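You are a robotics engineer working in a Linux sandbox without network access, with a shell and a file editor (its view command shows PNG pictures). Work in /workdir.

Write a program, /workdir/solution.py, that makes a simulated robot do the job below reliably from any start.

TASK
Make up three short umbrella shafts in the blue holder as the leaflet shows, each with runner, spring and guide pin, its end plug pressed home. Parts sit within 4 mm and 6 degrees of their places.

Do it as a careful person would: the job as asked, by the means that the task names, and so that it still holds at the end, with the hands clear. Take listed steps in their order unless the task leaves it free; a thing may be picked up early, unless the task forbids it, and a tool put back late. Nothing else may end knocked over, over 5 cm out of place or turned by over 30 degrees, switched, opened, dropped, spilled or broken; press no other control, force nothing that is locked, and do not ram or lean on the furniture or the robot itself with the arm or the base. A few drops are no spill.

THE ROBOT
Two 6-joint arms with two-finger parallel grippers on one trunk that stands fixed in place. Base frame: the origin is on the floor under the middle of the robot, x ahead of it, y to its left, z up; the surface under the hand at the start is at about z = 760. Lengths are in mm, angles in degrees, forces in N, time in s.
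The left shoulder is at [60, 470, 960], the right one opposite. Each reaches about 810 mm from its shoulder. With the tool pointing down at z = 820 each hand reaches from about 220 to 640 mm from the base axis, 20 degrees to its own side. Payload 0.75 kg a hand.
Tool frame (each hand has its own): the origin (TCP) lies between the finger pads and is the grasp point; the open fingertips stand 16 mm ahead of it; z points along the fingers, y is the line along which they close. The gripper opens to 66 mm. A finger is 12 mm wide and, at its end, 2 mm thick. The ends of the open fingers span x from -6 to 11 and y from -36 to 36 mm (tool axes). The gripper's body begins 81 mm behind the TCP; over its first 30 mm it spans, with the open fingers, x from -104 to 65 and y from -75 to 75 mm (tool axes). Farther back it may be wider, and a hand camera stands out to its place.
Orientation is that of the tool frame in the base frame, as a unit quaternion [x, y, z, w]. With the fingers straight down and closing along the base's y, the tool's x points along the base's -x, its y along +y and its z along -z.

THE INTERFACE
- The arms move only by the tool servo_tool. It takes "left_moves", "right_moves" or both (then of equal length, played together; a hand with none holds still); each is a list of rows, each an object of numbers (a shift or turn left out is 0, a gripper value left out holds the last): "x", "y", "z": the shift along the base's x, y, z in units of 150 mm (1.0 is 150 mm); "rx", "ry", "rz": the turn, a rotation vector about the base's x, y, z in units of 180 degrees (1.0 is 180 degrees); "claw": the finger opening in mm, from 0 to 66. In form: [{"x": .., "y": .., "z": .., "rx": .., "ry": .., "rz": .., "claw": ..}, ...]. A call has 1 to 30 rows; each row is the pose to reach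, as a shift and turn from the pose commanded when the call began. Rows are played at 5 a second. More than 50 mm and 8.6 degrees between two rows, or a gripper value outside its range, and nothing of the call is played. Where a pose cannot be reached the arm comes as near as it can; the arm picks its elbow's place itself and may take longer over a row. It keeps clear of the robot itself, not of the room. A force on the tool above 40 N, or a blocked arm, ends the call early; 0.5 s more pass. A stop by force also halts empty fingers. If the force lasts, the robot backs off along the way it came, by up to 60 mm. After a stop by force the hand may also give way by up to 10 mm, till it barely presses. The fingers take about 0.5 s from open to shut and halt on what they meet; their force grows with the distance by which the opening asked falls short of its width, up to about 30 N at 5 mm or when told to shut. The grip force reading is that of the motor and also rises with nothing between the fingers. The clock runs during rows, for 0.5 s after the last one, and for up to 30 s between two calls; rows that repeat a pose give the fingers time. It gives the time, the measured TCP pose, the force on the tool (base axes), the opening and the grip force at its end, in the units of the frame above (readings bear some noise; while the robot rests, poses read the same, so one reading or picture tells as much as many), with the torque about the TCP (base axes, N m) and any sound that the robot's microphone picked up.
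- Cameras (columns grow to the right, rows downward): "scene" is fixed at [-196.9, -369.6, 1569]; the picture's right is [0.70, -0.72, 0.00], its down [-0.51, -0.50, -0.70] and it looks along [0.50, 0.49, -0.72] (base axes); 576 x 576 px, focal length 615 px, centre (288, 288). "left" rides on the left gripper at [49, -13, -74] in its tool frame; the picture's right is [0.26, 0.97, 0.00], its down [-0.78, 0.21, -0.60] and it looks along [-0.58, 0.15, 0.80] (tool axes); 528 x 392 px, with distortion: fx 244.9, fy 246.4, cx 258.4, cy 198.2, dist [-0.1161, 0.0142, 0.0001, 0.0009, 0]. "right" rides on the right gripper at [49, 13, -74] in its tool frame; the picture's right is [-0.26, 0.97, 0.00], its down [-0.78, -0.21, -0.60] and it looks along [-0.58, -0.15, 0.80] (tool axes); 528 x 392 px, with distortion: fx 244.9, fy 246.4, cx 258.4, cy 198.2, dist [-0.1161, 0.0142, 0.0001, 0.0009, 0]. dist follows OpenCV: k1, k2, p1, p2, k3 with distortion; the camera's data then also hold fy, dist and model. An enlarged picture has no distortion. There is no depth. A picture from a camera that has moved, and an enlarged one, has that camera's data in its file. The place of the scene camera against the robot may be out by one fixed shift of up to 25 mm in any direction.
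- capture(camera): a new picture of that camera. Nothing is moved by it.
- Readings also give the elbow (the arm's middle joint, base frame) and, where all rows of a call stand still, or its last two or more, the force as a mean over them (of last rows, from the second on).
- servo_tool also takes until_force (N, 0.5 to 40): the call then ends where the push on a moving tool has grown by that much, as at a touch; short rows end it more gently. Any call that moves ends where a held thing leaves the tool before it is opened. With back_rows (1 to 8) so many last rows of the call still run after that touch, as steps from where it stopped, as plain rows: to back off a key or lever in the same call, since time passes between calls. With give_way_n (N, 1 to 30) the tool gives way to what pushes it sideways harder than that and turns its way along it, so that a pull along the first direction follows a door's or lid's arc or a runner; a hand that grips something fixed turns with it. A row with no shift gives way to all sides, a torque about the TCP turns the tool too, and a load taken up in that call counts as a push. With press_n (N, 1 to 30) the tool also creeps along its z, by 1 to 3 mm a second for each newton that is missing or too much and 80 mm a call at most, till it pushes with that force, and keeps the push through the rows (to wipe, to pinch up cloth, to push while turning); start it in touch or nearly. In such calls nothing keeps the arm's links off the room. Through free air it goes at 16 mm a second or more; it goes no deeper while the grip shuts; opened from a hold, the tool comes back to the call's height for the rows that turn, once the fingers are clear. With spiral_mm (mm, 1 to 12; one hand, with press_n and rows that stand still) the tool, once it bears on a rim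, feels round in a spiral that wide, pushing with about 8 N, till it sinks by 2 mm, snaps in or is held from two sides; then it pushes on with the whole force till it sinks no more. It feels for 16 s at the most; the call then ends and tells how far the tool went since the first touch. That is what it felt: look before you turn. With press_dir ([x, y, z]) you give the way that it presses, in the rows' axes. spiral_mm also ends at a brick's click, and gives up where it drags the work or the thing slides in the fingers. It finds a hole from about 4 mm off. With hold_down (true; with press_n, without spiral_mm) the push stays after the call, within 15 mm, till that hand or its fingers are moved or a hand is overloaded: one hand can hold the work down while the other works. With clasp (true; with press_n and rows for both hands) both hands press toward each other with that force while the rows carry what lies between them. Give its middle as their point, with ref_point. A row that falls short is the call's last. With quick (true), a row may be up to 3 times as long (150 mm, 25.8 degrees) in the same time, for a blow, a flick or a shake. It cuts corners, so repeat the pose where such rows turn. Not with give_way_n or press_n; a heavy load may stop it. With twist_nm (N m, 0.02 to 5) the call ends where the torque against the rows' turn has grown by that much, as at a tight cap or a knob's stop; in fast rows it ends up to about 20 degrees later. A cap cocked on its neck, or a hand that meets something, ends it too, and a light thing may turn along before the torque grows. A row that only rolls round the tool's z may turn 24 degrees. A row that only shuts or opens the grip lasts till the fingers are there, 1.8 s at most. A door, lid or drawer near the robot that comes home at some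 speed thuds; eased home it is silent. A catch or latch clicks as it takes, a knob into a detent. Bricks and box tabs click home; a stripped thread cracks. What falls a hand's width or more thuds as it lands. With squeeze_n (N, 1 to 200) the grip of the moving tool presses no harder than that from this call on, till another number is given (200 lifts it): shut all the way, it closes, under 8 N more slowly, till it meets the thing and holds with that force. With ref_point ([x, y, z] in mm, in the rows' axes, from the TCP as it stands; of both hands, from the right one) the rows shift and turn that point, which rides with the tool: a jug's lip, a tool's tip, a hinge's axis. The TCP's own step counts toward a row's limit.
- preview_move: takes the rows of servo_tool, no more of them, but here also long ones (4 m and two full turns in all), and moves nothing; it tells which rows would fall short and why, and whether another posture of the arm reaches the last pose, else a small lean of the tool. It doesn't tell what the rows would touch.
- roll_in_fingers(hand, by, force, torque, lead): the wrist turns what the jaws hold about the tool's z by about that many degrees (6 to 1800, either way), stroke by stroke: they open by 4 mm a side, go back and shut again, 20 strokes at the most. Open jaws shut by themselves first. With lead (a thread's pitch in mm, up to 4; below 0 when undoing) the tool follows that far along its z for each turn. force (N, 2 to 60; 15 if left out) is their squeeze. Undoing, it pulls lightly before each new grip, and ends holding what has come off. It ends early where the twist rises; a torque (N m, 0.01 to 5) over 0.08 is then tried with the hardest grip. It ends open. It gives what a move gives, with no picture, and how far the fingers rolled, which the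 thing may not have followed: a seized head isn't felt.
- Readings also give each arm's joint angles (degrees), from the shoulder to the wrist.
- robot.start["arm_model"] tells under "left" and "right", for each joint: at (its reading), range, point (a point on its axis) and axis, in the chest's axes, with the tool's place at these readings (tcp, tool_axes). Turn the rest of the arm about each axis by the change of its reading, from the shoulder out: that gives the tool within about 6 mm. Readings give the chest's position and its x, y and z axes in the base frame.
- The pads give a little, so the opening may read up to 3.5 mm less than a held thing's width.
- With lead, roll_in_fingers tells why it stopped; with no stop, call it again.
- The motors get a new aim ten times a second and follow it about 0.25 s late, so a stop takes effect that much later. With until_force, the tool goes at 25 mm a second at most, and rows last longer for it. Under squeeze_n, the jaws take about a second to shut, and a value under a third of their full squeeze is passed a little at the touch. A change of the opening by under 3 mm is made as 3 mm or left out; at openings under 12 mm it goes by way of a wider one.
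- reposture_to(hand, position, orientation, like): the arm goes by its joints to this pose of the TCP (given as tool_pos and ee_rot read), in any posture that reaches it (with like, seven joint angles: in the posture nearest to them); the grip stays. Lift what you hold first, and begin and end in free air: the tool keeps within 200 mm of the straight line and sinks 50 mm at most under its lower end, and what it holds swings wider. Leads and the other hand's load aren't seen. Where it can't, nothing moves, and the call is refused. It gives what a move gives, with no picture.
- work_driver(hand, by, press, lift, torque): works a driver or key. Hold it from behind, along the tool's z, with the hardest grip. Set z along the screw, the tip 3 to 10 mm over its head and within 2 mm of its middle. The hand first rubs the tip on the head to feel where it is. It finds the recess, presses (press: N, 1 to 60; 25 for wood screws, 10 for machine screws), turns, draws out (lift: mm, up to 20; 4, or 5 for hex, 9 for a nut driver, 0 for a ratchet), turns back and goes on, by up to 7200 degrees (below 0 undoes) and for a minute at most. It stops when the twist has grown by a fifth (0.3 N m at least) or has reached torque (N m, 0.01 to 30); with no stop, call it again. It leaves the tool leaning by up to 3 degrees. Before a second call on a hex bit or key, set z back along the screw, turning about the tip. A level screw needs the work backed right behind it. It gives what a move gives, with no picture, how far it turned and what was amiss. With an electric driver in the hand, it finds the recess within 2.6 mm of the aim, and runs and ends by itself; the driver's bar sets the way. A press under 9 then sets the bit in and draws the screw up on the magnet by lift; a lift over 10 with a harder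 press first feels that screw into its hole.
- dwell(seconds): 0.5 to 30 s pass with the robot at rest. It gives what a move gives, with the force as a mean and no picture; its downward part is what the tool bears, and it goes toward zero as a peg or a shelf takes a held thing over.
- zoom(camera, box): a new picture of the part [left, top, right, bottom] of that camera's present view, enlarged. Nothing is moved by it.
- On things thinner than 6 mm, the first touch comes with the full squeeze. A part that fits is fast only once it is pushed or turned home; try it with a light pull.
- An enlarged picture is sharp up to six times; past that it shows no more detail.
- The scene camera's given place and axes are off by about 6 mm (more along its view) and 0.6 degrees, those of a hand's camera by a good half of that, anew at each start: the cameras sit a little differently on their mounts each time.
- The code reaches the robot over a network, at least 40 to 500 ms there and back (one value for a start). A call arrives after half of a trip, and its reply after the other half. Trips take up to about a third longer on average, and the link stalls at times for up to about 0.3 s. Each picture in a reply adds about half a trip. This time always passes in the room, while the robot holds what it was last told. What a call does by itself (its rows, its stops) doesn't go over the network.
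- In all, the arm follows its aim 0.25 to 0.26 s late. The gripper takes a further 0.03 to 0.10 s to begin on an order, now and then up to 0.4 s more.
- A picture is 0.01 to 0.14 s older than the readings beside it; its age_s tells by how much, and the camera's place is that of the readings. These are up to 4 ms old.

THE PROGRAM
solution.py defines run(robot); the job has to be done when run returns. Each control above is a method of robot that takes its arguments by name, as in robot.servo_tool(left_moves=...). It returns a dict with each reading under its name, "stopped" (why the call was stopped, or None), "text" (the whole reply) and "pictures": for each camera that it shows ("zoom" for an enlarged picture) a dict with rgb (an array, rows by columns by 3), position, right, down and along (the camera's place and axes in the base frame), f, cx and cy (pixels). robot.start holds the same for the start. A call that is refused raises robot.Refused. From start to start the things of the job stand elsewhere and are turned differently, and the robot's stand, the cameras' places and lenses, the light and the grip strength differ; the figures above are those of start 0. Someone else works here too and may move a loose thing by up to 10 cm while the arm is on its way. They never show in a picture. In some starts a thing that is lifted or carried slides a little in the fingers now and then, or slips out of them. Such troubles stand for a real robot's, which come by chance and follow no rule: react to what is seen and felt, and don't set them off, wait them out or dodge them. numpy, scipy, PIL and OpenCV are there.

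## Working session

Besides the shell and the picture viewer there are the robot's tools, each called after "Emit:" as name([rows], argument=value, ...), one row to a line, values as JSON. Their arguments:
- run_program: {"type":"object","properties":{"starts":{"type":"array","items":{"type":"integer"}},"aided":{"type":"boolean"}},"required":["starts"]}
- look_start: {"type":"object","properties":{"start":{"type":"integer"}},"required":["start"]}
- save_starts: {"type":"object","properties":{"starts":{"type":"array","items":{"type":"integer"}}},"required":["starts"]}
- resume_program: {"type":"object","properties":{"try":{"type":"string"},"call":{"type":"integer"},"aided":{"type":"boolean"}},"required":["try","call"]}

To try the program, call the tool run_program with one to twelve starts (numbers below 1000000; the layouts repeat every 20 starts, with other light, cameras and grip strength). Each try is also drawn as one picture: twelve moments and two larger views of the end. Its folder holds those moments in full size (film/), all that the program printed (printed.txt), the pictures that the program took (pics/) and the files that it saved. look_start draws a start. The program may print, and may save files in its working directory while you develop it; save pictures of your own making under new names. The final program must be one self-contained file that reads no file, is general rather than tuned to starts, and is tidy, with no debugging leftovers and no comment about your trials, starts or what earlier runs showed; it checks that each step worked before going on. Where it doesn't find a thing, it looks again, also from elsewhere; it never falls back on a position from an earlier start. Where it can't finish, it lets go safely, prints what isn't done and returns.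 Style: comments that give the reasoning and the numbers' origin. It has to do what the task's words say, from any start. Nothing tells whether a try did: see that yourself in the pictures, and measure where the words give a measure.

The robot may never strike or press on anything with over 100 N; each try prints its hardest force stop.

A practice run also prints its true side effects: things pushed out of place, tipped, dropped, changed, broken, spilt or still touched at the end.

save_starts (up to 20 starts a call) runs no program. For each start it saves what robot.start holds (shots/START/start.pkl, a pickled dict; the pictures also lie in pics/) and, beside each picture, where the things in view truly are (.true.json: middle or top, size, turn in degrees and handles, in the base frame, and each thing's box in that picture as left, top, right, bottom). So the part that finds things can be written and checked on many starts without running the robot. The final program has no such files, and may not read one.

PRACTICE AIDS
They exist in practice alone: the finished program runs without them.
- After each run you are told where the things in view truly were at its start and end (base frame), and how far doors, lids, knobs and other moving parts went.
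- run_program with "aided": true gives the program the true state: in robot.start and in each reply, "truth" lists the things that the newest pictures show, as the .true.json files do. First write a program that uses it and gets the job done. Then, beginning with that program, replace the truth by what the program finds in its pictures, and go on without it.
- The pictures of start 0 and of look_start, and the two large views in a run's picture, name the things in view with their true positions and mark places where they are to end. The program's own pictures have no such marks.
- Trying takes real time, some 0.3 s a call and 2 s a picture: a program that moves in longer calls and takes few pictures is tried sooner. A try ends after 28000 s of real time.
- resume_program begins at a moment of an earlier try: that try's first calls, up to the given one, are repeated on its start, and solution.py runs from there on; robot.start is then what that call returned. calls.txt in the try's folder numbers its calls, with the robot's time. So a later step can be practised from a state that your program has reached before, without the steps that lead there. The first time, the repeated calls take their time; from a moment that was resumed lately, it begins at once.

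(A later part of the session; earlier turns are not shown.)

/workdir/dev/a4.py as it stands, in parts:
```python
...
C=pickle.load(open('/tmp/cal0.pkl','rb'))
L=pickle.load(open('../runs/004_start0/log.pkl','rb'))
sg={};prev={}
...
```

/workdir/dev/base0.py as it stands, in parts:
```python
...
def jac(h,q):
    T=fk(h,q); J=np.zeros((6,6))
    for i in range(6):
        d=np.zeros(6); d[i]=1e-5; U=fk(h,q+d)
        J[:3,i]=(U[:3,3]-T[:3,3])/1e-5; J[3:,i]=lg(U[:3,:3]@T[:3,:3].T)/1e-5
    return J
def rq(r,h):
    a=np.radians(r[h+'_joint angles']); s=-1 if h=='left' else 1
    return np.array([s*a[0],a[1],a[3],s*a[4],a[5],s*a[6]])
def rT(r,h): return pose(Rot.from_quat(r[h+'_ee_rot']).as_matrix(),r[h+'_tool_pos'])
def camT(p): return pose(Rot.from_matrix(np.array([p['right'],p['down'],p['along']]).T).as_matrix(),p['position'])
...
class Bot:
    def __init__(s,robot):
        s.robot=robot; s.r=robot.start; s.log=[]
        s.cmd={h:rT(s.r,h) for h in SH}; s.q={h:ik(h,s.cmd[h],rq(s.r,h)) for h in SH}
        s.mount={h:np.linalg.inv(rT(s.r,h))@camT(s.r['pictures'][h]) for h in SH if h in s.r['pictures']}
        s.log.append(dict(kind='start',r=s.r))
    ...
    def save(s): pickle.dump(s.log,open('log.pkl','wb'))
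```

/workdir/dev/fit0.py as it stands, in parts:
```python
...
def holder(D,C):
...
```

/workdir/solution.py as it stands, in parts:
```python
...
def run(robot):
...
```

View /tmp/a.png

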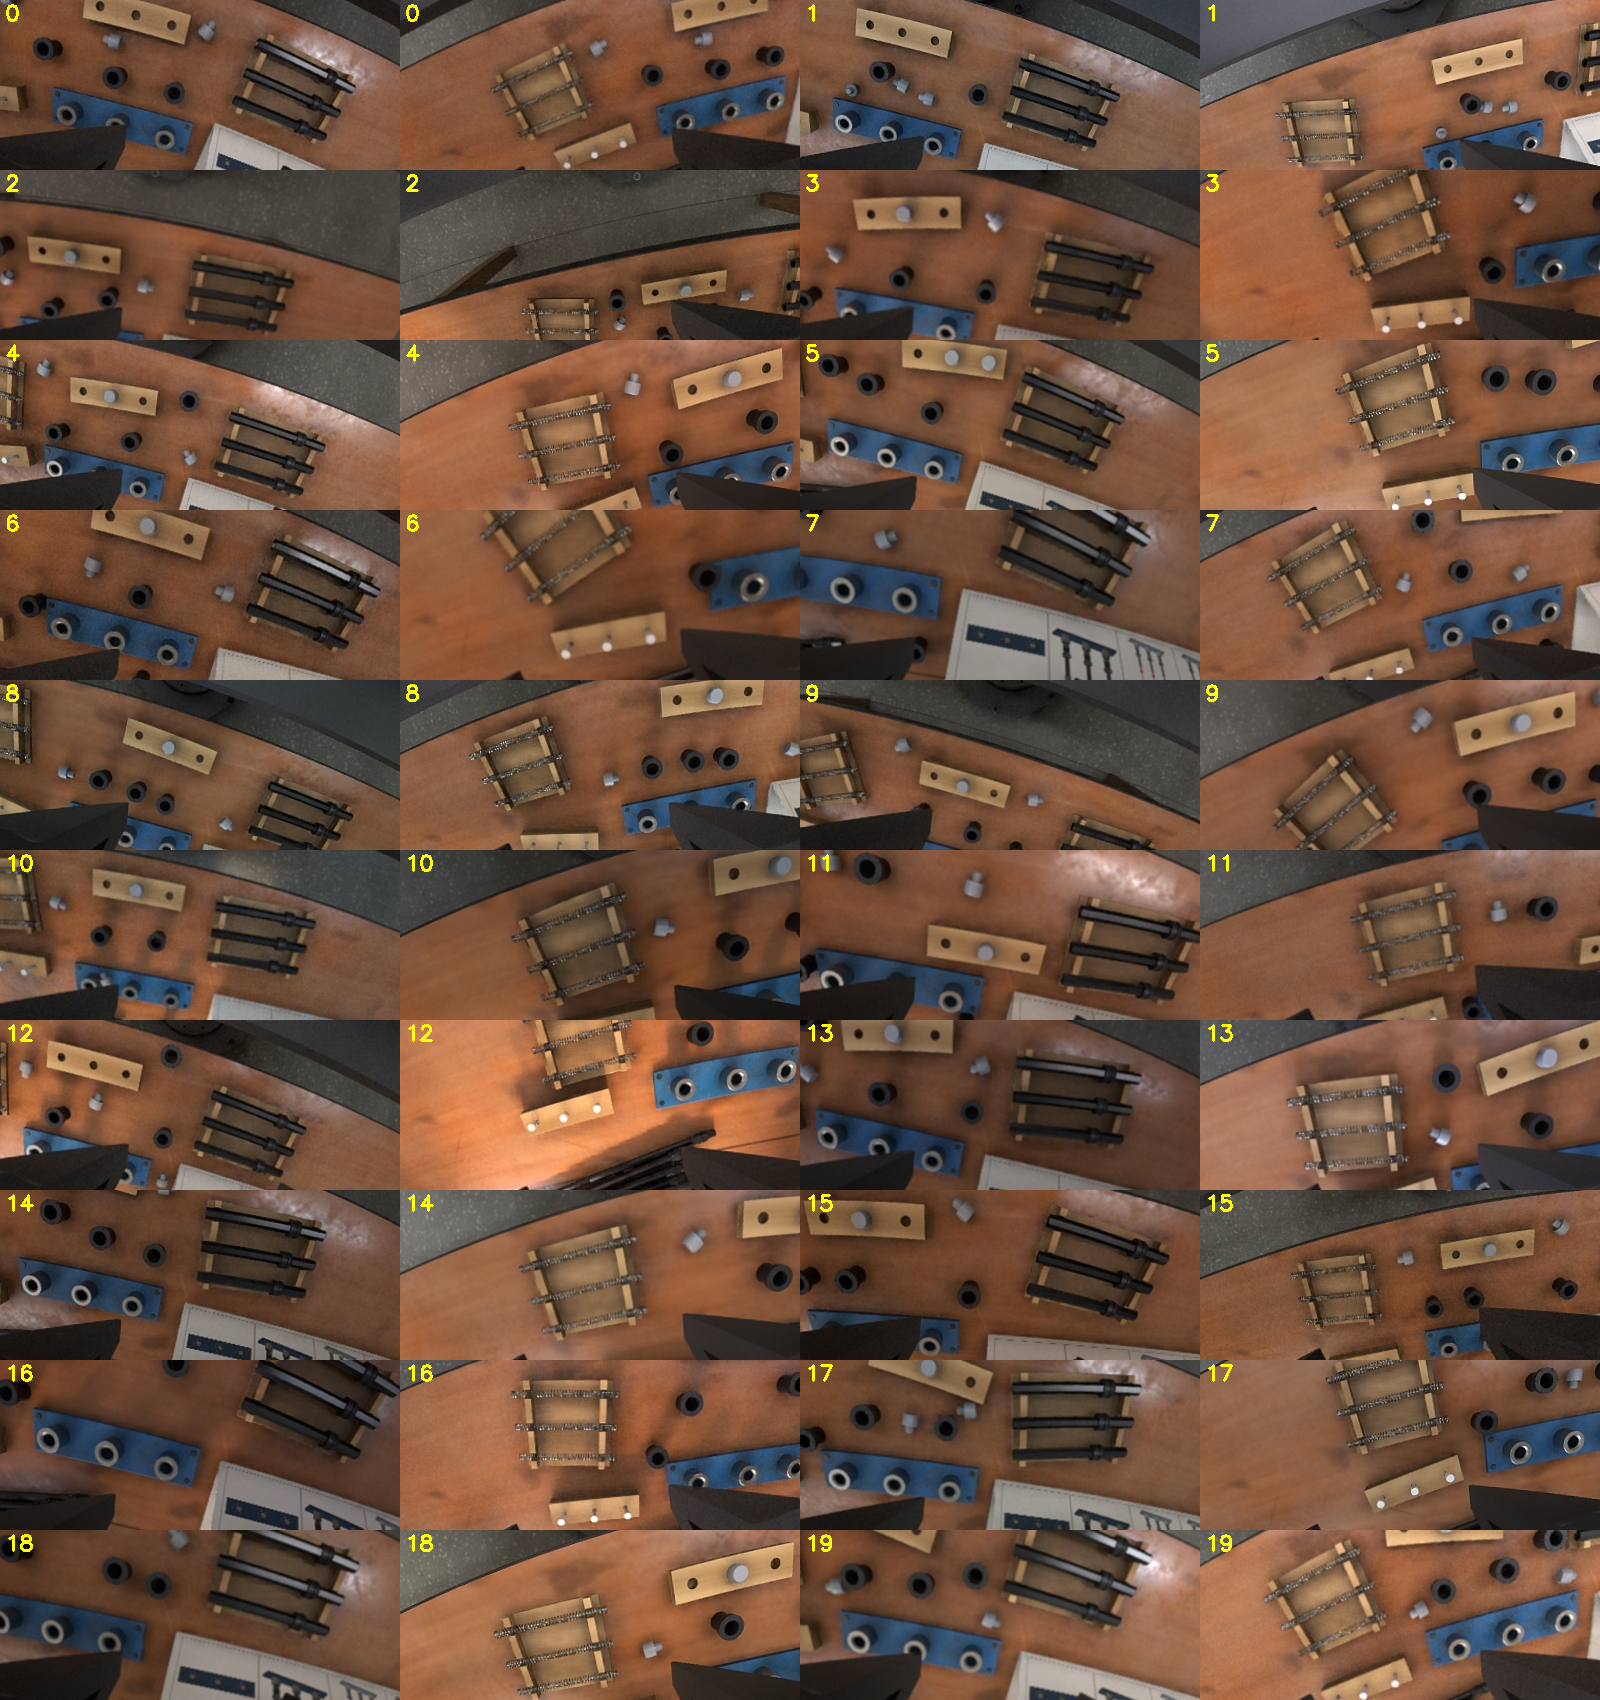

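```bash
mkdir -p /workdir/dev/src && cd /workdir/dev; cat > src/00_head.py <<'E'
"""Makes up three short umbrella shafts in the blue holder, in the leaflet's order."""
import itertools

import cv2
import numpy as np
from scipy.optimize import least_squares
from scipy.spatial import ConvexHull
from scipy.spatial.transform import Rotation

DEG = np.pi / 180
UP = np.array([0.0, 0.0, 1.0])
RNG = np.random.default_rng(0)


class Trouble(Exception):
    """A step did not work; the caller may look again and retry."""


E
cat > src/10_geom.py <<'E'
# ---------------------------------------------------------------- geometry
# Poses are 4x4 matrices. Most helpers take stacks of them, so that thousands
# of candidate poses can be weighed at once.

def norm(v):
    return np.linalg.norm(v, axis=-1)


def unit(v):
    return v / np.maximum(norm(v), 1e-9)[..., None]


def vec(x, y, z):
    return np.stack(np.broadcast_arrays(x, y, z), -1).astype(float)


def turn(axis, angle):
    """Rotation about coordinate axis 0, 1 or 2."""
    R = np.zeros(np.shape(angle) + (3, 3))
    i, j = (axis + 1) % 3, (axis + 2) % 3
    R[..., axis, axis] = 1
    R[..., i, i] = R[..., j, j] = np.cos(angle)
    R[..., j, i] = np.sin(angle)
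    R[..., i, j] = -np.sin(angle)
    return R


def rot(v):
    return Rotation.from_rotvec(v).as_matrix()


def rotvec(R):
    return Rotation.from_matrix(R).as_rotvec()


def pose(R, p):
    T = np.zeros(np.broadcast_shapes(np.shape(R)[:-2], np.shape(p)[:-1]) + (4, 4))
    T[..., :3, :3], T[..., :3, 3], T[..., 3, 3] = R, p, 1
    return T


def shifted(T, d):
    return pose(T[..., :3, :3], T[..., :3, 3] + d)


def inv(T):
    R = np.swapaxes(T[..., :3, :3], -1, -2)
    return pose(R, -(R @ T[..., :3, 3:])[..., 0])


def apply(T, X):
    """Points X (n, 3) of the frame T, in its parent frame."""
    return np.asarray(X, float) @ np.swapaxes(T[..., :3, :3], -1, -2) + T[..., None, :3, 3]


def nudged(T, x):
    """T shifted by x[:3] and turned about its own origin by x[3:]."""
    return pose(rot(x[..., 3:]) @ T[..., :3, :3], T[..., :3, 3] + x[..., :3])


def gap(A, B):
    """The x for which nudged(B, x) is A."""
    return np.concatenate([A[..., :3, 3] - B[..., :3, 3],
                           rotvec(A[..., :3, :3] @ np.swapaxes(B[..., :3, :3], -1, -2))], -1)


def swing(a, b):
    """Rotation vector of the shortest turn from direction a to direction b."""
    c = np.cross(a, b)
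    return unit(c) * np.arctan2(norm(c), np.sum(a * b, -1))[..., None]


def facing(heading, dip, spin=0.0):
    """Axes whose z has this compass heading and dips so far below the horizon.
    With no spin, x (a hand's camera side) is the underside."""
    return turn(2, heading) @ turn(1, np.pi / 2 + dip) @ turn(2, spin)


def ramp(x, zero, one):
    return np.clip((x - zero) / (one - zero), 0, 1)


def grid(*axes):
    return [a.ravel() for a in np.meshgrid(*axes, indexing="ij")]


E
cat > src/20_arm.py <<'E'
# -------------------------------------------------------------------- arms
# Joints: waist, shoulder, elbow, forearm roll, wrist pitch, hand spin. Lengths
# and the upper arm's crank are those of robot.start["arm_model"].
UPPER_ARM, FOREARM, HAND, CRANK = 305.85, 300.0, 199.7, 11.227 * DEG
# Inside the true ranges, and away from a straight elbow (11 degrees) and a
# straight wrist (0), near which servo_tool cannot follow rows accurately.
JOINT_LOW = np.array([-120, -60, 44, -150, 22, -168]) * DEG
JOINT_HIGH = np.array([120, 64, 150, 150, 120, 168]) * DEG
JOINT_LEVER = np.array([600, 600, 450, 150, 200, 70])   # mm of hand travel per radian


def weight_torques(q):
    """Rough torque (N m) that the arm's own weight puts on each joint."""
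    fore, roll, pitch = q[..., 1] + q[..., 2], q[..., 3], q[..., 4]
    s, c = np.sin(fore), np.cos(fore)
    elbow = 3.7 * s + 0.7 * (c * np.cos(roll) * np.sin(pitch) + s * np.cos(pitch))
    return np.stack([0 * s, 5.85 * np.sin(q[..., 1] + CRANK) + elbow, elbow,
                     -0.7 * s * np.sin(roll) * np.sin(pitch),
                     0.7 * (s * np.cos(roll) * np.cos(pitch) + c * np.sin(pitch)), 0 * s], -1)


class Chain:
    """Kinematics of one arm, from joint readings, with the errors of a real one."""
    # Expected size of each error: shoulder's place, lean of the stand, joint
    # zeros, bending per N m, link lengths, camera's seat on the hand.
    SPREAD = np.r_[[60, 60, 6], [0.1 * DEG] * 2, np.array([3, 0.7, 0.7, 3, 3, 3]) * DEG,
                   np.array([1e-3, 0.05, 0.1, 0.4, 0.4, 1e-3]) * DEG, [0.7] * 2,
                   [3] * 3, [0.4 * DEG] * 3]

    def __init__(self, shoulder, errors=np.zeros(len(SPREAD))):
        self.errors = errors
        self.base = pose(rot(np.r_[errors[3:5], 0]), shoulder + errors[:3])
        self.zero, self.bend = errors[5:11], errors[11:17]
        self.upper, self.fore = UPPER_ARM + errors[17], FOREARM + errors[18]
        self.seat = errors[19:]

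    def links(self, q):
        """Elbow, wrist centre and tool pose."""
        q = q + self.zero + self.bend * weight_torques(q)
        waist = self.base[:3, :3] @ turn(2, q[..., 0])
        elbow = self.base[:3, 3] + (waist @ turn(1, q[..., 1] + CRANK))[..., 2] * self.upper
        R = waist @ turn(1, q[..., 1] + q[..., 2])
        wrist = elbow + R[..., 2] * self.fore
        R = R @ turn(2, q[..., 3]) @ turn(1, q[..., 4]) @ turn(2, q[..., 5])
        return elbow, wrist, pose(R, wrist + R[..., 2] * HAND)

    def tool(self, q):
        return self.links(q)[2]

    def joints(self, T):
        """Readings at which the tool is at T, elbow up and wrist bent forward."""
        T = inv(self.base) @ T
        w = T[..., :3, 3] - T[..., :3, 2] * HAND
        d, u, f = norm(w), self.upper, self.fore
        waist, slope = np.arctan2(w[..., 1], w[..., 0]), np.arccos(w[..., 2] / d)
        shoulder = slope - np.arccos(np.clip((u * u + d * d - f * f) / (2 * u * d), -1, 1)) - CRANK
        fore = slope + np.arccos(np.clip((f * f + d * d - u * u) / (2 * f * d), -1, 1))
        M = np.swapaxes(turn(2, waist) @ turn(1, fore), -1, -2) @ T[..., :3, :3]
        q = np.stack([waist, shoulder, fore - shoulder, np.arctan2(M[..., 1, 2], M[..., 0, 2]),
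                      np.arccos(np.clip(M[..., 2, 2], -1, 1)),
                      np.arctan2(M[..., 2, 1], -M[..., 2, 0])], -1) - self.zero
        return q - self.bend * weight_torques(q - self.bend * weight_torques(q))


def joint_room(q):
    """How far (radians) the nearest joint is from its limit; below 0 is out of reach."""
    return np.minimum(q - JOINT_LOW, JOINT_HIGH - q).min(-1)


class Arm:
    """One arm: its readings, its calibration and moves that allow for its friction.

    A joint stays put until its command has crossed a dead band, and then trails
    it by half that band. `wound` tracks where in the band each command sits.
    """

    def __init__(self, robot, side):
        self.robot, self.side, self.other = robot, side, None
        self.sign = 1 if side == "right" else -1    # the left arm's axial joints count the other way
        start = robot.start
        shoulder = np.array([60.0, -470 * self.sign, 960])
        self.nominal = Chain(shoulder)
        self.read(start)
        self.mount = inv(self.nominal.tool(self.q)) @ camera_pose(start["pictures"][side])
        self.lens = start["pictures"][side]
        # Until the holder is seen, the bench frame is put in the middle of both arms' reach.
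        self.shoulder = shoulder - [430, 0, 760]
        self.chain = Chain(self.shoulder)
        self.sightings = []
        self.wound, self.band_scale = np.zeros(6), np.ones(6)
        self.claw = 66.0
        self.held = self.hold = None    # the part in the fingers, and its pose in the tool frame

    def read(self, reply):
        """Joint angles come rounded to 0.1 degree (1 mm at the hand); the tool's pose refines them."""
        a = np.radians(reply[self.side + "_joint angles"])
        q = np.delete(a, 2) * [self.sign, 1, 1, self.sign, 1, self.sign]
        T = pose(Rotation.from_quat(reply[self.side + "_ee_rot"]).as_matrix(), reply[self.side + "_tool_pos"])
        here = self.nominal.tool(q)
        noise = np.r_[[0.05] * 3, [0.035 * DEG] * 3]
        J = (gap(self.nominal.tool(q + 1e-5 * np.eye(6)), here) / 1e-5 / noise).T
        self.q = q + np.linalg.solve(J.T @ J + np.eye(6) / (0.03 * DEG) ** 2, J.T @ (gap(T, here) / noise))
        self.opening = reply[self.side + "_opening"]
        self.force = np.array(reply[self.side + "_force"])

    @property
    def T(self):
        return self.chain.tool(self.q)

    @property
    def camera(self):
        """The camera's pose in the tool frame."""
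        return nudged(self.mount, self.chain.seat)

    def calibrate(self):
        """Fits the chain's errors to all sightings of the holder."""
        q, seen, weight = (np.array(a) for a in zip(*self.sightings))

        def misfit(x):
            chain = Chain(self.shoulder, x * Chain.SPREAD)
            off = gap(chain.tool(q) @ nudged(self.mount, chain.seat) @ seen, np.eye(4))
            return np.r_[(weight @ off[..., None]).ravel(), x]

        best = least_squares(misfit, self.chain.errors / Chain.SPREAD, loss="soft_l1", f_scale=3)
        self.chain = Chain(self.shoulder, best.x * Chain.SPREAD)
        self.knowledge = best.jac.T @ best.jac
        return norm(best.fun[:6 * len(q)].reshape(-1, 6))

    def band(self, q):
        """Half the dead band of each joint."""
        return self.band_scale * np.array([0.18, 0.6, 0.45, 0.2, 0.25, 0.15]) * DEG + 0 * q

    def sag(self, q):
        return 0 * q

    def follow(self, path, claw=None, **stops):
        """Moves through these joint readings, one row each. False if the robot cut it short."""
        path = np.vstack([path, path[-1:]])    # a row at rest, so that the arm is still when read
        self.claw = self.claw if claw is None else float(claw)
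        for first in range(0, len(path), 30):
            leg, start = path[first:first + 30], self.q
            wound, aims = self.wound, []
            for before, q in zip(np.vstack([start, leg]), leg):
                wound = np.where(np.abs(q - before) > 1e-5, np.sign(q - before), wound)
                aims.append(q + self.sag(q) + wound * self.band(q))
            origin = self.nominal.tool(start + self.sag(start) + self.wound * self.band(start))
            steps = gap(self.nominal.tool(np.array(aims)), origin) / ([150] * 3 + [np.pi] * 3)
            rows = [dict(zip(("x", "y", "z", "rx", "ry", "rz"), s), claw=self.claw) for s in steps.tolist()]
            reply = self.robot.servo_tool(**{self.side + "_moves": rows}, **stops)
            self.read(reply)
            self.other.read(reply)
            LOG(kind='move', side=self.side, start=start, leg=leg, w0=self.wound, w1=wound, rows=steps, q=self.q, reply=reply, scale=self.band_scale.copy(), stops=stops)  # DEV
            self.wound = wound
            if reply["stopped"] or "out of reach" in reply["text"]:
                print('STOP', reply['text'])  # DEV
                return False
        return True

    def sweep(self, *postures, claw=None):
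        """Goes through these postures on straight lines in joint space, easing in and out."""
        path = []
        for a, b in zip((self.q,) + postures, postures):
            for n in itertools.count(2):
                leg = a + (b - a) * (0.5 - 0.5 * np.cos(np.linspace(0, np.pi, n + 1)))[:, None]
                T = self.nominal.tool(leg)
                step = gap(T[1:], T[:-1])
                # A row may be 50 mm and 8.6 degrees; the rest is kept for the dead bands.
                if (norm(step[:, :3]).max() < 32 and norm(step[:, 3:]).max() < 6.3 * DEG
                        and np.abs(np.diff(leg, axis=0)).max() < 9 * DEG):
                    break
            path.extend(leg[1:])
        return self.follow(path, claw)


E
cat > src/30_view.py <<'E'
# ---------------------------------------------------------------- pictures

def camera_pose(picture):
    axes = np.array([picture["right"], picture["down"], picture["along"]]).T
    return pose(Rotation.from_matrix(axes).as_matrix(), picture["position"])


def lens_pixels(lens, X):
    """Where camera-frame points fall in a hand camera's plain (distorted) picture."""
    v = X[..., :2] / np.maximum(X[..., 2:], 1)
    r2 = np.minimum(np.sum(v * v, -1, keepdims=True), 4)
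    v = v * (1 + lens["dist"][0] * r2 + lens["dist"][1] * r2 * r2)
    return v * [lens["f"], lens["fy"]] + [lens["cx"], lens["cy"]]


def sample(image, u):
    flat = u.reshape(-1, u.shape[-2], 2).astype(np.float32)
    parts = [cv2.remap(image, flat[i:i + 30000], None, cv2.INTER_LINEAR, borderMode=cv2.BORDER_REPLICATE)
             for i in range(0, len(flat), 30000)]
    return np.concatenate(parts).reshape(u.shape[:-1] + image.shape[2:])


BLUE, DARK, BLACK, PALE, WOOD = range(5)


def colour_classes(rgb):
    """How much (0 to 1) each pixel looks like each class. The bench and the racks
    are warm, the holder is cold, and all parts are neutral; black parts also shine."""
    r, g, b = np.moveaxis(rgb, -1, 0)
    warmth = (r - b) / (r + b + 30)
    light = rgb.max(-1)
    neutral = ramp(warmth, 0.2, 0.1) * ramp(warmth, -0.3, -0.18)
    return np.stack([ramp(warmth, -0.1, -0.25),
                     ramp(light, 110, 60) * ramp(np.abs(warmth), 0.45, 0.3),
                     np.maximum(neutral, ramp(light, 48, 30)),
                     neutral * ramp(light, 35, 65),
                     ramp((g - b) / (r - b + 3), 0.42, 0.54) * ramp(warmth, 0.1, 0.18)], -1).astype(np.float32)


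class View:
    """An enlarged (hence undistorted) picture of these points by an arm's camera."""

    def __init__(self, arm, points):
        self.arm, self.q, self.opening = arm, arm.q, arm.opening
        self.place()
        size = np.array(arm.lens["rgb"].shape[1::-1], float)
        u = np.clip(lens_pixels(arm.lens, apply(inv(self.T), points)), 0, size)
        half = size / 2 * np.clip((np.ptp(u, axis=0) / size).max(), 1 / 6, 1)
        middle = np.clip((u.min(0) + u.max(0)) / 2, half, size - half)
        box = np.r_[middle - half, middle + half].round(1).tolist()
        self.load(arm.robot.zoom(camera=arm.side, box=box)["pictures"]["zoom"])
        LOGVIEW(self)  # DEV

    def place(self):
        """Takes the camera's pose from the arm's present calibration."""
        self.tool = self.arm.chain.tool(self.q)
        self.T = self.tool @ self.arm.camera

    def load(self, picture):
        self.picture = picture  # DEV
        self.f, self.centre = picture["f"], np.array([picture["cx"], picture["cy"]]) - 0.5
        self.size = np.array(picture["rgb"].shape[1::-1])
        self.rgb = cv2.GaussianBlur(picture["rgb"].astype(np.float32), (0, 0), 0.8)
        self.tone = 16 * np.sqrt(self.rgb + 8)    # evens out contrast between dark and bright parts
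        self.classes = colour_classes(self.rgb)

    def project(self, X):
        v = (X - self.T[:3, 3]) @ self.T[:3, :3]
        return v[..., :2] / np.maximum(v[..., 2:], 1) * self.f + self.centre

    def scale(self, point):
        """Pixels per mm at this point."""
        return self.f / max((point - self.T[:3, 3]) @ self.T[:3, 2], 1)

    def shows(self, X):
        """Which points are in the picture and not behind the hand's own fingers."""
        u = self.project(X)
        inside = np.all((u > 3) & (u < self.size - 4), -1)
        return inside & ~behind_fingers(self.arm.camera[:3, 3], (X - self.tool[:3, 3]) @ self.tool[:3, :3],
                                        self.opening)


E
cat > src/35_fit.py <<'E'
# ------------------------------------------------------------ edge fitting

def edge_profiles(shape, T, view, reach, others):
    """Looks across each visible edge of a shape at T, `reach` mm to both sides.

    Returns how each edge point would move (in search steps) as T is nudged, how
    much the picture looks like that edge at each step, and a step's length in pixels.
    """
    eye = view.T[:3, 3]
    X, tangent, outward, colour = shape.edges(apply(inv(T), [eye])[0])
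    X, tangent, outward = apply(T, X), tangent @ T[:3, :3].T, outward @ T[:3, :3].T
    keep = view.shows(X)
    for other in others:
        keep &= ~other.hides(X, eye)
    if keep.sum() < 5:
        return np.zeros((0, 6)), np.zeros((0, 2 * STEPS + 1)), np.zeros(0)
    X, tangent, outward, colour = X[keep], tangent[keep], outward[keep], colour[keep]
    u = view.project(X)
    along = unit(view.project(X + 0.01 * tangent) - u)
    across = along[:, ::-1] * [-1, 1]
    across *= np.sign(np.sum(across * (view.project(X + 0.01 * outward) - u), 1) + 1e-12)[:, None]
    pull = np.stack([np.sum((view.project(X + 0.01 * e) - u) * across, 1) / 0.01 for e in np.eye(3)], 1)
    step = np.maximum(reach * norm(pull), 3) / STEPS
    line = u[:, None] + np.arange(-STEPS, STEPS + 1)[:, None] * (across * step[:, None])[:, None]
    half = (across * np.maximum(step, 1.1)[:, None])[:, None]
    change = sum(sample(view.tone, line + k * along[:, None] + half)
                 - sample(view.tone, line + k * along[:, None] - half) for k in (-2, 0, 2)) / 3
    contrast = np.maximum(norm(change) - 4, 0)    # 4 is the cameras' grain
    inner, outer = (np.take_along_axis(colour_classes(sample(view.rgb, line + k * half)),
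                                       colour[:, None, None], 2)[..., 0] for k in (-2, 2))
    # The shape's colour must be on the inside, and is better not on the outside too.
    fits = cv2.dilate(inner * (1 - 0.5 * outer), np.ones((1, 5), np.uint8))
    score = contrast / (contrast + 14) * (0.15 + 0.85 * fits)
    view.drawn = (u, across, step, score)  # DEV
    return np.c_[pull, np.cross(X - T[:3, 3], pull)] / step[:, None], score, step


STEPS = 12


def fit_shape(shape, T, spread, views, others=(), reaches=(4, 2, 1, 0.6)):
    """Fits a shape's pose to its edges in these views, starting from T.

    `spread` is the expected error of T (mm and radians, as in nudged). Returns the
    pose, its information matrix and the share of visible edge points that agree.
    """
    start, spread = T, np.asarray(spread, float)
    prior = np.diag(spread ** -2.0)
    for reach in reaches:
        J, score, step = (np.concatenate(a) for a in zip(*(edge_profiles(shape, T, v, reach, others)
                                                           for v in views)))
        if len(J) < 12:
            return start, prior, 0.0
        rows, offset, x = np.arange(len(J)), gap(T, start), np.zeros(6)
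        if reach > 1.5:
            # Far out, the nearest edge is often a wrong one: try many poses and keep the best.
            cover = np.linalg.inv(prior + J.T @ J / len(J) / (0.4 * STEPS) ** 2)
            for width in (2.0, 1.2, 0.7):
                trials = x + RNG.standard_normal((500, 6)) @ np.linalg.cholesky(cover).T * width / 2
                soft = cv2.GaussianBlur(np.pad(score, ((0, 0), (1, 1))), (13, 1), width)
                soft[:, [0, -1]] = 0
                at = np.clip(np.rint(trials @ J.T).astype(int) + STEPS + 1, 0, 2 * STEPS + 2)
                merit = soft[rows, at].mean(1) - 0.002 * np.sum(((offset + trials) / spread) ** 2, 1)
                x = trials[np.argsort(-merit)[:6]].mean(0)
        left, mid, right = score[:, :-2], score[:, 1:-1], score[:, 2:]
        peak = np.where((mid >= left) & (mid > right), mid, 0)
        where = np.arange(1 - STEPS, STEPS) + np.clip(
            0.5 * (left - right) / np.minimum(left - 2 * mid + right, -1e-9), -0.5, 0.5)
        noise = np.maximum(0.6 / step, 0.7)    # in steps
        for _ in range(6):
            miss = where - (J @ x)[:, None]
            pick = np.argmax(peak / (1 + (miss / (4 * noise[:, None])) ** 2), 1)
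            miss, strength = miss[rows, pick], ramp(peak[rows, pick], 0.08, 0.45)
            weight = strength / (1 + (miss / noise) ** 2) / noise ** 2
            # Neighbouring points share their errors, so each counts for a fifth.
            info = J.T @ (J * weight[:, None]) / 5
            x = x + np.linalg.solve(info + prior, J.T @ (weight * miss) / 5 - prior @ (offset + x))
        T = nudged(T, x)
    return T, info + prior, float(np.mean(strength * (np.abs(miss) < 2 * noise)))


E
cat > src/32_shapes.py <<'E'
# ------------------------------------------------------------------ shapes
# A shape's edges(eye) gives the edge points that an eye in its frame sees, with
# their tangents, their outward directions and the colour on their inner side.

def ring(centre, radius, colour, spacing=2.0):
    a = np.linspace(0, 2 * np.pi, max(10, int(2 * np.pi * radius / spacing)), endpoint=False)
    out = vec(np.cos(a), np.sin(a), 0)
    return centre + radius * out, np.cross(UP, out), out, np.full(len(a), colour)


def stroke(a, b, outward, colour, spacing=2.0):
    n = max(2, int(norm(b - a) / spacing))
    X = a + (b - a) * (np.arange(n)[:, None] + 0.5) / n
    return X, np.tile(unit(b - a), (n, 1)), np.tile(outward, (n, 1)), np.full(n, colour)


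def through_cylinder(X, eye, radius, low, high):
    """Which sight lines from X to the eye cross a cylinder round the z axis."""
    d = eye - X + 1e-9
    a, b = np.sum(d[..., :2] ** 2, -1), np.sum(X[..., :2] * d[..., :2], -1)
    root = np.sqrt(np.maximum(b * b - a * (np.sum(X[..., :2] ** 2, -1) - radius ** 2), 0))
    z0, z1 = (low - X[..., 2]) / d[..., 2], (high - X[..., 2]) / d[..., 2]
    return (np.maximum(np.maximum((-b - root) / a, np.minimum(z0, z1)), 0)
            < np.minimum(np.minimum((root - b) / a, np.maximum(z0, z1)), 1))


SOCKETS = vec(0, [-70, 0, 70], 0)
PLATE_TOP, SOCKET_TOP = 8.0, 36.0


class Holder:
    """The blue holder: a bevelled 52 x 210 x 8 plate, four screws and three steel sockets."""
    corners = vec(*grid([-30, 30], [-110, 110], [0, 36]))

    def edges(self, eye):
        low = [ring(vec(x, y, 8.35), 3.94, DARK) for x in (-18, 18) for y in (-97, 97)]
        for s in (-1, 1):    # the plate's outline is its foot on the near sides, its top on the far ones
            x, z = (25.75, 0.8) if s * eye[0] > 26 else (25.95, 7.2)
            low.append(stroke(vec(s * x, -102, z), vec(s * x, 102, z), vec(s, 0, 0), BLUE, 4))
            y, z = (104.95, 0.8) if s * eye[1] > 105 else (105.1, 7.2)
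            low.append(stroke(vec(-23, s * y, z), vec(23, s * y, z), vec(0, s, 0), BLUE, 3))
        low = [np.concatenate(a) for a in zip(*low)]
        seen = ~np.any([through_cylinder(low[0] - s, eye - s, 15, 0, SOCKET_TOP) for s in SOCKETS], 0)
        rims = [ring(s + 35.62 * UP, 13.91, PALE) for s in SOCKETS]
        bores = [ring(s + 34.22 * UP, 7.17, DARK) for s in SOCKETS]
        return [np.concatenate(a) for a in zip([a[seen] for a in low], *rims, *bores)]


def behind_fingers(eye, X, opening):
    d = X - eye
    return (d[..., 0] < -0.4 * d[..., 2])


E
cat > devlog.py <<'E'
# DEV logging
import pickle as _pk, time as _tm
_LOGF = [None]; _NV = [0]
def LOG(**k):
    if _LOGF[0] is None: _LOGF[0] = open('log.pkl', 'wb')
    _pk.dump(k, _LOGF[0]); _LOGF[0].flush()
def LOGVIEW(v):
    v.id = _NV[0]; _NV[0] += 1
    p = dict(v.picture); p['rgb'] = cv2.imencode('.png', p['rgb'])[1].tobytes()
    LOG(kind='view', id=v.id, side=v.arm.side, q=v.q, opening=v.opening, tool=v.tool, T=v.T, picture=p, camera=v.arm.camera,
        other=(v.arm.other.T, v.arm.other.opening, v.arm.other.q), errors=v.arm.chain.errors, mount=v.arm.mount)


E
cat > build.py <<'E'
import glob,sys,re
# build.py final | dev [extra files]
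files=sorted(glob.glob('/workdir/dev/src/*.py'))
parts=[open(f).read() for f in files]
lib=parts[0]+open('/workdir/dev/devlog.py').read()+''.join(parts[1:])
open('/workdir/dev/lib.py','w').write(lib)
if len(sys.argv)>1:
    if sys.argv[1]=='final':
        s=''.join(l for l in ''.join(parts).splitlines(True) if '# DEV' not in l).rstrip()+'\n'
    else: s=lib+''.join(open(f).read() for f in sys.argv[2:])
    compile(s,'solution.py','exec'); open('/workdir/solution.py','w').write(s)
E
cat > off.py <<'E'
import subprocess,sys; subprocess.run([sys.executable,'/workdir/dev/build.py'],check=True)
import lib, pickle, glob, types, time, json
from lib import *
from PIL import Image
lib.LOG=lambda **k:None
np.set_printoptions(precision=2,suppress=True,linewidth=220)
def rundir(r): return glob.glob(f'/workdir/runs/{int(r):03d}_*')[0]
def load(r):
    out=[]
    with open(rundir(r)+'/log.pkl','rb') as f:
        while True:
            try: out.append(pickle.load(f))
            except EOFError: return out
LENS={h:p for h,p in pickle.load(open('/workdir/shots/0/start.pkl','rb'))['pictures'].items()}
def mkview(e):
    v=View.__new__(View); v.arm=types.SimpleNamespace(camera=e['camera'],side=e['side'],lens=LENS[e['side']]); v.q=e['q']; v.opening=e['opening']; v.tool=e['tool']; v.T=e['T']; v.id=e['id']; v.e=e
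    p=dict(e['picture']); p['rgb']=cv2.imdecode(np.frombuffer(p['rgb'],np.uint8),1); v.load(p); return v
def views(L): return [e for e in L if e['kind']=='view']
def canvas(v,k=1,gamma=1):
    im=v.picture['rgb']
    if gamma!=1: im=(255*(im/255.)**gamma).astype(np.uint8)
    im=cv2.resize(im,None,fx=k,fy=k,interpolation=cv2.INTER_CUBIC); cv2.putText(im,str(v.id),(4,16),0,.5,(255,255,0),1); return im
def dots(im,v,X,col=(0,255,0),r=0):
    k=im.shape[1]/v.size[0]
    for u in (v.project(np.asarray(X,float))+.5)*k-.5:
        if np.abs(u).max()<5000: cv2.circle(im,tuple(np.round(u).astype(int).tolist()),r,col,-1)
    return im
def outline(im,v,shape,T,col=(0,255,0),r=0):
    X=apply(T,shape.edges(apply(inv(T),[v.T[:3,3]])[0])[0]); return dots(im,v,X[v.shows(X)],col,r)
def mont(ims,n,name='/tmp/a.png'):
    h=max(i.shape[0] for i in ims);w=max(i.shape[1] for i in ims)
    M=np.zeros((h*((len(ims)+n-1)//n),w*min(n,len(ims)),3),np.uint8)
    for k,i in enumerate(ims):
        if i.ndim==2: i=np.repeat(np.clip(i*255,0,255).astype(np.uint8)[...,None],3,2)
        M[k//n*h:k//n*h+i.shape[0],k%n*w:k%n*w+i.shape[1]]=i
    Image.fromarray(M).save(name)
E
cat > t1.py <<'E'
from off import *
import base0
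L=pickle.load(open('../runs/004_start0/log.pkl','rb'))
rob=types.SimpleNamespace(start=L[0]['r'])
def find_plate(view):
    xs,ys=np.arange(-250,251,2.),np.arange(-350,351,2.)
    X=vec(xs[:,None],ys,PLATE_TOP); blue=(sample(view.classes[...,BLUE].copy(),view.project(X))*view.shows(X)).astype(np.float32)
    best=(-9,)
    K=vec(np.arange(-90,91,2.)[:,None],np.arange(-130,131,2.),0)
    for yaw in np.arange(-24,25,2)*DEG:
        d=(np.abs(K@turn(2,yaw))[...,:2]-[26,105]).max(-1); a=d<0; b=(d>3)&(d<16)
        S=cv2.filter2D(blue,-1,(a/a.sum()-b/b.sum()).astype(np.float32),borderType=cv2.BORDER_CONSTANT)
        if S.max()>best[0]: best=S.max(),pose(turn(2,yaw),X.reshape(-1,3)[S.argmax()]*[1,1,0])
    return best
for h in ('right','left'):
    arm=Arm(rob,h)
    for e in L:
        if e['kind']=='pic' and e['tag']=='cal' and e['c']==h:
            arm.read(e['r']); v=View.__new__(View); v.arm=arm;v.q=arm.q;v.opening=66;v.place();v.load(e['p'])
            t=time.time(); s,T0=find_plate(v)
            if len(arm.sightings)>2: T0=np.eye(4)
            T,info,share=fit_shape(Holder(),T0,[5,5,10,4*DEG,4*DEG,2*DEG],[v],reaches=(8,6,3,2,1,.6))
            print(h,round(s,2),round(share,2),gap(T,np.eye(4))/([1]*3+[DEG]*3),np.sqrt(np.diag(np.linalg.inv(info)))/([1]*3+[DEG]*3),round(time.time()-t,2))
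            if share>.6:
                cov=np.linalg.inv(info)+np.diag([.05]*3+[.03*DEG]*3)**2
                arm.sightings.append((arm.q,inv(v.T)@T,np.linalg.cholesky(np.linalg.inv(cov)).T)); r=arm.calibrate()
    e=arm.chain.errors;print(r,e[:3],e[3:17]/DEG,e[17:22],e[22:]/DEG)
E
python3 t1.py
```

```text
right 0.33 0.8 [-27.3   31.51 -14.65  -1.65   0.65   2.98] [0.26 0.57 0.46 0.31 0.22 0.19] 0.11
right 0.33 0.91 [  0.53 -74.07   0.43  -0.5    0.34  -0.33] [0.18 0.58 0.82 0.43 0.22 0.14] 0.12
right 0.49 0.44 [-4.97 -5.39 -6.22 -4.69  2.06 -2.53] [0.26 0.55 0.62 0.22 0.21 0.1 ] 0.12
right 0.39 0.44 [-5.31 31.26  0.16 -0.97  7.14 -0.57] [0.15 0.74 0.69 0.72 0.47 0.19] 0.12
right 0.58 0.84 [  0.07  21.35 -16.52   0.95  -0.87   0.28] [0.19 0.15 0.23 0.12 0.19 0.1 ] 0.13
right 0.57 0.21 [-1.58  1.46 -6.88 -3.7  -0.74  0.29] [1.24 1.9  1.86 0.5  1.37 0.45] 0.12
right 0.5 0.08 [-1.62 -0.21 -3.57 -2.36 -2.99 -1.19] [0.9  2.14 2.23 1.24 1.16 0.33] 0.12
right 0.5 0.0 [ 0.05 -0.    0.16  0.02  0.01 -0.01] [4.49 5.   6.89 3.88 3.96 1.98] 0.11
right 0.35 0.91 [ 1.22  9.93 -5.46 -2.17  0.91 -0.91] [0.13 0.4  0.31 0.23 0.21 0.11] 0.12
right 0.3 0.92 [  7.06   8.39 -14.64  -1.09   0.18  -1.23] [0.09 0.41 0.29 0.26 0.2  0.08] 0.12
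right 0.71 0.11 [-4.63 -1.77 -4.57  1.25 -1.01  0.51] [0.95 0.43 0.9  0.51 0.92 0.53] 0.12
right 0.45 0.36 [ 6.18 -4.81  9.11  0.58  4.3   0.01] [0.26 0.66 0.9  0.81 0.5  0.26] 0.12
right 0.34 0.92 [-2.42 -0.57 -1.33 -0.92  0.41 -0.32] [0.09 0.33 0.24 0.19 0.18 0.09] 0.12
right 0.39 0.07 [ 2.87 -3.54 -8.6  -1.48  1.38 -0.38] [3.45 2.85 1.95 1.06 2.11 1.09] 0.11
right 0.41 1.0 [-0.33  8.65  1.44  0.15  0.95  0.41] [0.17 0.13 0.64 0.27 0.21 0.11] 0.12
right 0.45 0.64 [ -6.36 -12.27  25.6    1.69   0.04   2.8 ] [0.86 0.79 1.18 0.69 0.28 0.49] 0.11
right 0.3 0.51 [ 1.18 -8.62  3.53  0.05 -1.41 -0.24] [0.11 0.73 0.52 0.79 0.59 0.16] 0.12
right 0.59 0.07 [ 1.83 -1.39  3.29 -0.66  1.87  1.17] [1.01 2.82 2.87 1.56 1.89 0.87] 0.11
right 0.56 0.4 [ 7.67 -4.07  6.08  0.2  -4.11 -0.19] [0.15 0.57 0.68 0.44 0.5  0.12] 0.12
right 0.64 0.05 [ 1.92  0.36  4.62 -0.22  1.73 -0.42] [0.84 1.06 2.92 1.61 1.16 0.54] 0.13
right 0.38 0.48 [ 2.05  2.82  4.85 -0.01 -1.02 -0.12] [0.12 0.46 0.61 0.54 0.35 0.13] 0.12
right 0.31 0.29 [-2.62  4.77 -1.99 -2.15 -1.81 -0.47] [1.02 1.85 2.51 0.86 0.46 0.41] 0.13
right 0.52 0.37 [ 8.18  6.6  -6.31 -0.38 -1.25 -0.46] [0.3  0.67 0.76 0.99 0.5  0.38] 0.14
right 0.41 0.95 [-3.33 -3.91 -7.28  0.42 -0.52 -0.5 ] [0.18 0.11 0.57 0.25 0.2  0.11] 0.13
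right 0.66 0.08 [-4.21 -1.8  -3.3   1.72 -1.3  -1.27] [1.07 0.53 1.09 0.72 1.02 0.69] 0.13
right 0.36 0.39 [ 4.42  3.77  3.96 -1.88 -0.55 -0.9 ] [0.2  0.58 0.56 0.97 0.52 0.34] 0.11
[ 30.99  57.95  12.15  16.2   18.94  10.9   52.68 106.16  10.91] [-70.68  20.45  14.  ] [ 0.   -0.01 -1.18  3.68 -0.72  0.6  -3.83  0.07 -0.   -0.03 -0.22 -0.48 -3.33 -0.  ] [-26.94   2.26 -11.22 -85.86 -32.97] [-0.96  0.26  0.27]
left 0.58 0.87 [-11.75  24.47   1.35   1.59  -3.6   -2.33] [0.39 0.25 0.51 0.44 0.25 0.33] 0.12
left 0.43 0.85 [ 2.47 -0.04  2.07 -0.77  0.05 -0.38] [0.32 0.27 0.33 0.22 0.21 0.23] 0.12
left 0.68 0.95 [-0.79 -1.58  0.49 -0.23  0.05 -0.29] [0.1  0.08 0.22 0.17 0.18 0.07] 0.13
left 0.43 0.98 [-1.03  1.9  -0.76  0.76 -0.08  0.11] [0.17 0.44 0.49 0.78 0.22 0.27] 0.12
left 0.68 0.9 [-0.36 -0.51  0.08 -0.02 -0.12 -0.04] [0.13 0.07 0.11 0.1  0.2  0.09] 0.13
left 0.69 0.98 [-0.35 -0.76 -0.75 -0.07 -0.07 -0.08] [0.12 0.1  0.32 0.18 0.16 0.07] 0.13
left 0.37 0.88 [ 2.04  2.83 -0.48  0.19  0.   -0.22] [0.23 0.34 0.31 0.15 0.17 0.12] 0.13
left 0.4 0.99 [ 1.33 -2.5   1.77  0.04 -0.05  0.06] [0.19 0.48 0.61 0.81 0.21 0.25] 0.12
left 0.7 0.85 [ 0.1  -0.04  0.41  0.51 -0.5   0.08] [0.11 0.05 0.12 0.11 0.16 0.07] 0.13
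left 0.5 0.79 [-0.54 -0.4   0.03  0.02 -0.1  -0.11] [0.21 0.36 0.24 0.54 0.2  0.36] 0.12
left 0.74 0.96 [ 0.56  0.08  0.16  0.34 -0.14  0.07] [0.08 0.06 0.17 0.12 0.14 0.05] 0.14
left 0.74 0.94 [-0.4  -0.31 -0.29  0.2   0.05  0.1 ] [0.1  0.08 0.22 0.14 0.19 0.06] 0.13
left 0.77 0.97 [ 0.76 -0.27  0.41 -0.14 -0.7  -0.01] [0.18 0.09 0.26 0.16 0.25 0.1 ] 0.13
left 0.73 0.98 [ 0.39  0.55  0.12  0.32 -0.37  0.03] [0.16 0.08 0.25 0.15 0.24 0.1 ] 0.13
left 0.73 0.96 [ 0.11  0.75 -0.5   0.3  -0.03  0.02] [0.11 0.07 0.21 0.13 0.19 0.07] 0.14
left 0.73 0.94 [ 0.91  0.01  0.14  0.16 -0.37  0.17] [0.25 0.1  0.22 0.15 0.26 0.16] 0.13
left 0.44 0.96 [ 1.78 -0.02 -0.77 -0.13 -0.28 -0.16] [0.77 0.21 0.81 0.3  0.31 0.29] 0.12
left 0.69 0.85 [-0.25 -0.67 -0.78 -0.26  0.17 -0.22] [0.28 0.09 0.18 0.13 0.23 0.19] 0.13
left 0.0 0.0 [0. 0. 0. 0. 0. 0.] [ 5.  5. 10.  4.  4.  2.] 0.09
left 0.0 0.0 [0. 0. 0. 0. 0. 0.] [ 5.  5. 10.  4.  4.  2.] 0.09
left 0.0 0.88 [ 0.84  0.51  0.08  0.14 -1.7   0.78] [3.65 1.87 2.63 1.06 1.76 1.72] 0.1
left 0.0 0.89 [ 1.25 -0.15 -0.83  0.29 -1.66  0.72] [3.51 1.74 2.42 0.86 1.52 1.72] 0.11
left 0.0 0.0 [0. 0. 0. 0. 0. 0.] [ 5.  5. 10.  4.  4.  2.] 0.09
left 0.0 0.0 [0. 0. 0. 0. 0. 0.] [ 5.  5. 10.  4.  4.  2.] 0.09
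left 0.0 0.0 [0. 0. 0. 0. 0. 0.] [ 5.  5. 10.  4.  4.  2.] 0.09
left 0.0 0.0 [0. 0. 0. 0. 0. 0.] [ 5.  5. 10.  4.  4.  2.] 0.1
[ 3.92  1.88  1.13  2.59  3.2   2.88 32.53  2.96  1.88  2.33  3.34  6.79  3.26  2.27  6.73  2.22  3.87  3.07  2.84  2.31] [ 23.21 -28.48   1.13] [-0.34  0.25  0.73 -0.68  0.69 -2.75  0.85 -0.97  0.    0.06 -0.09  0.25 -0.09  0.  ] [-0.97  0.27 -0.4  -1.15 -1.87] [0.17 0.34 0.  ]
```

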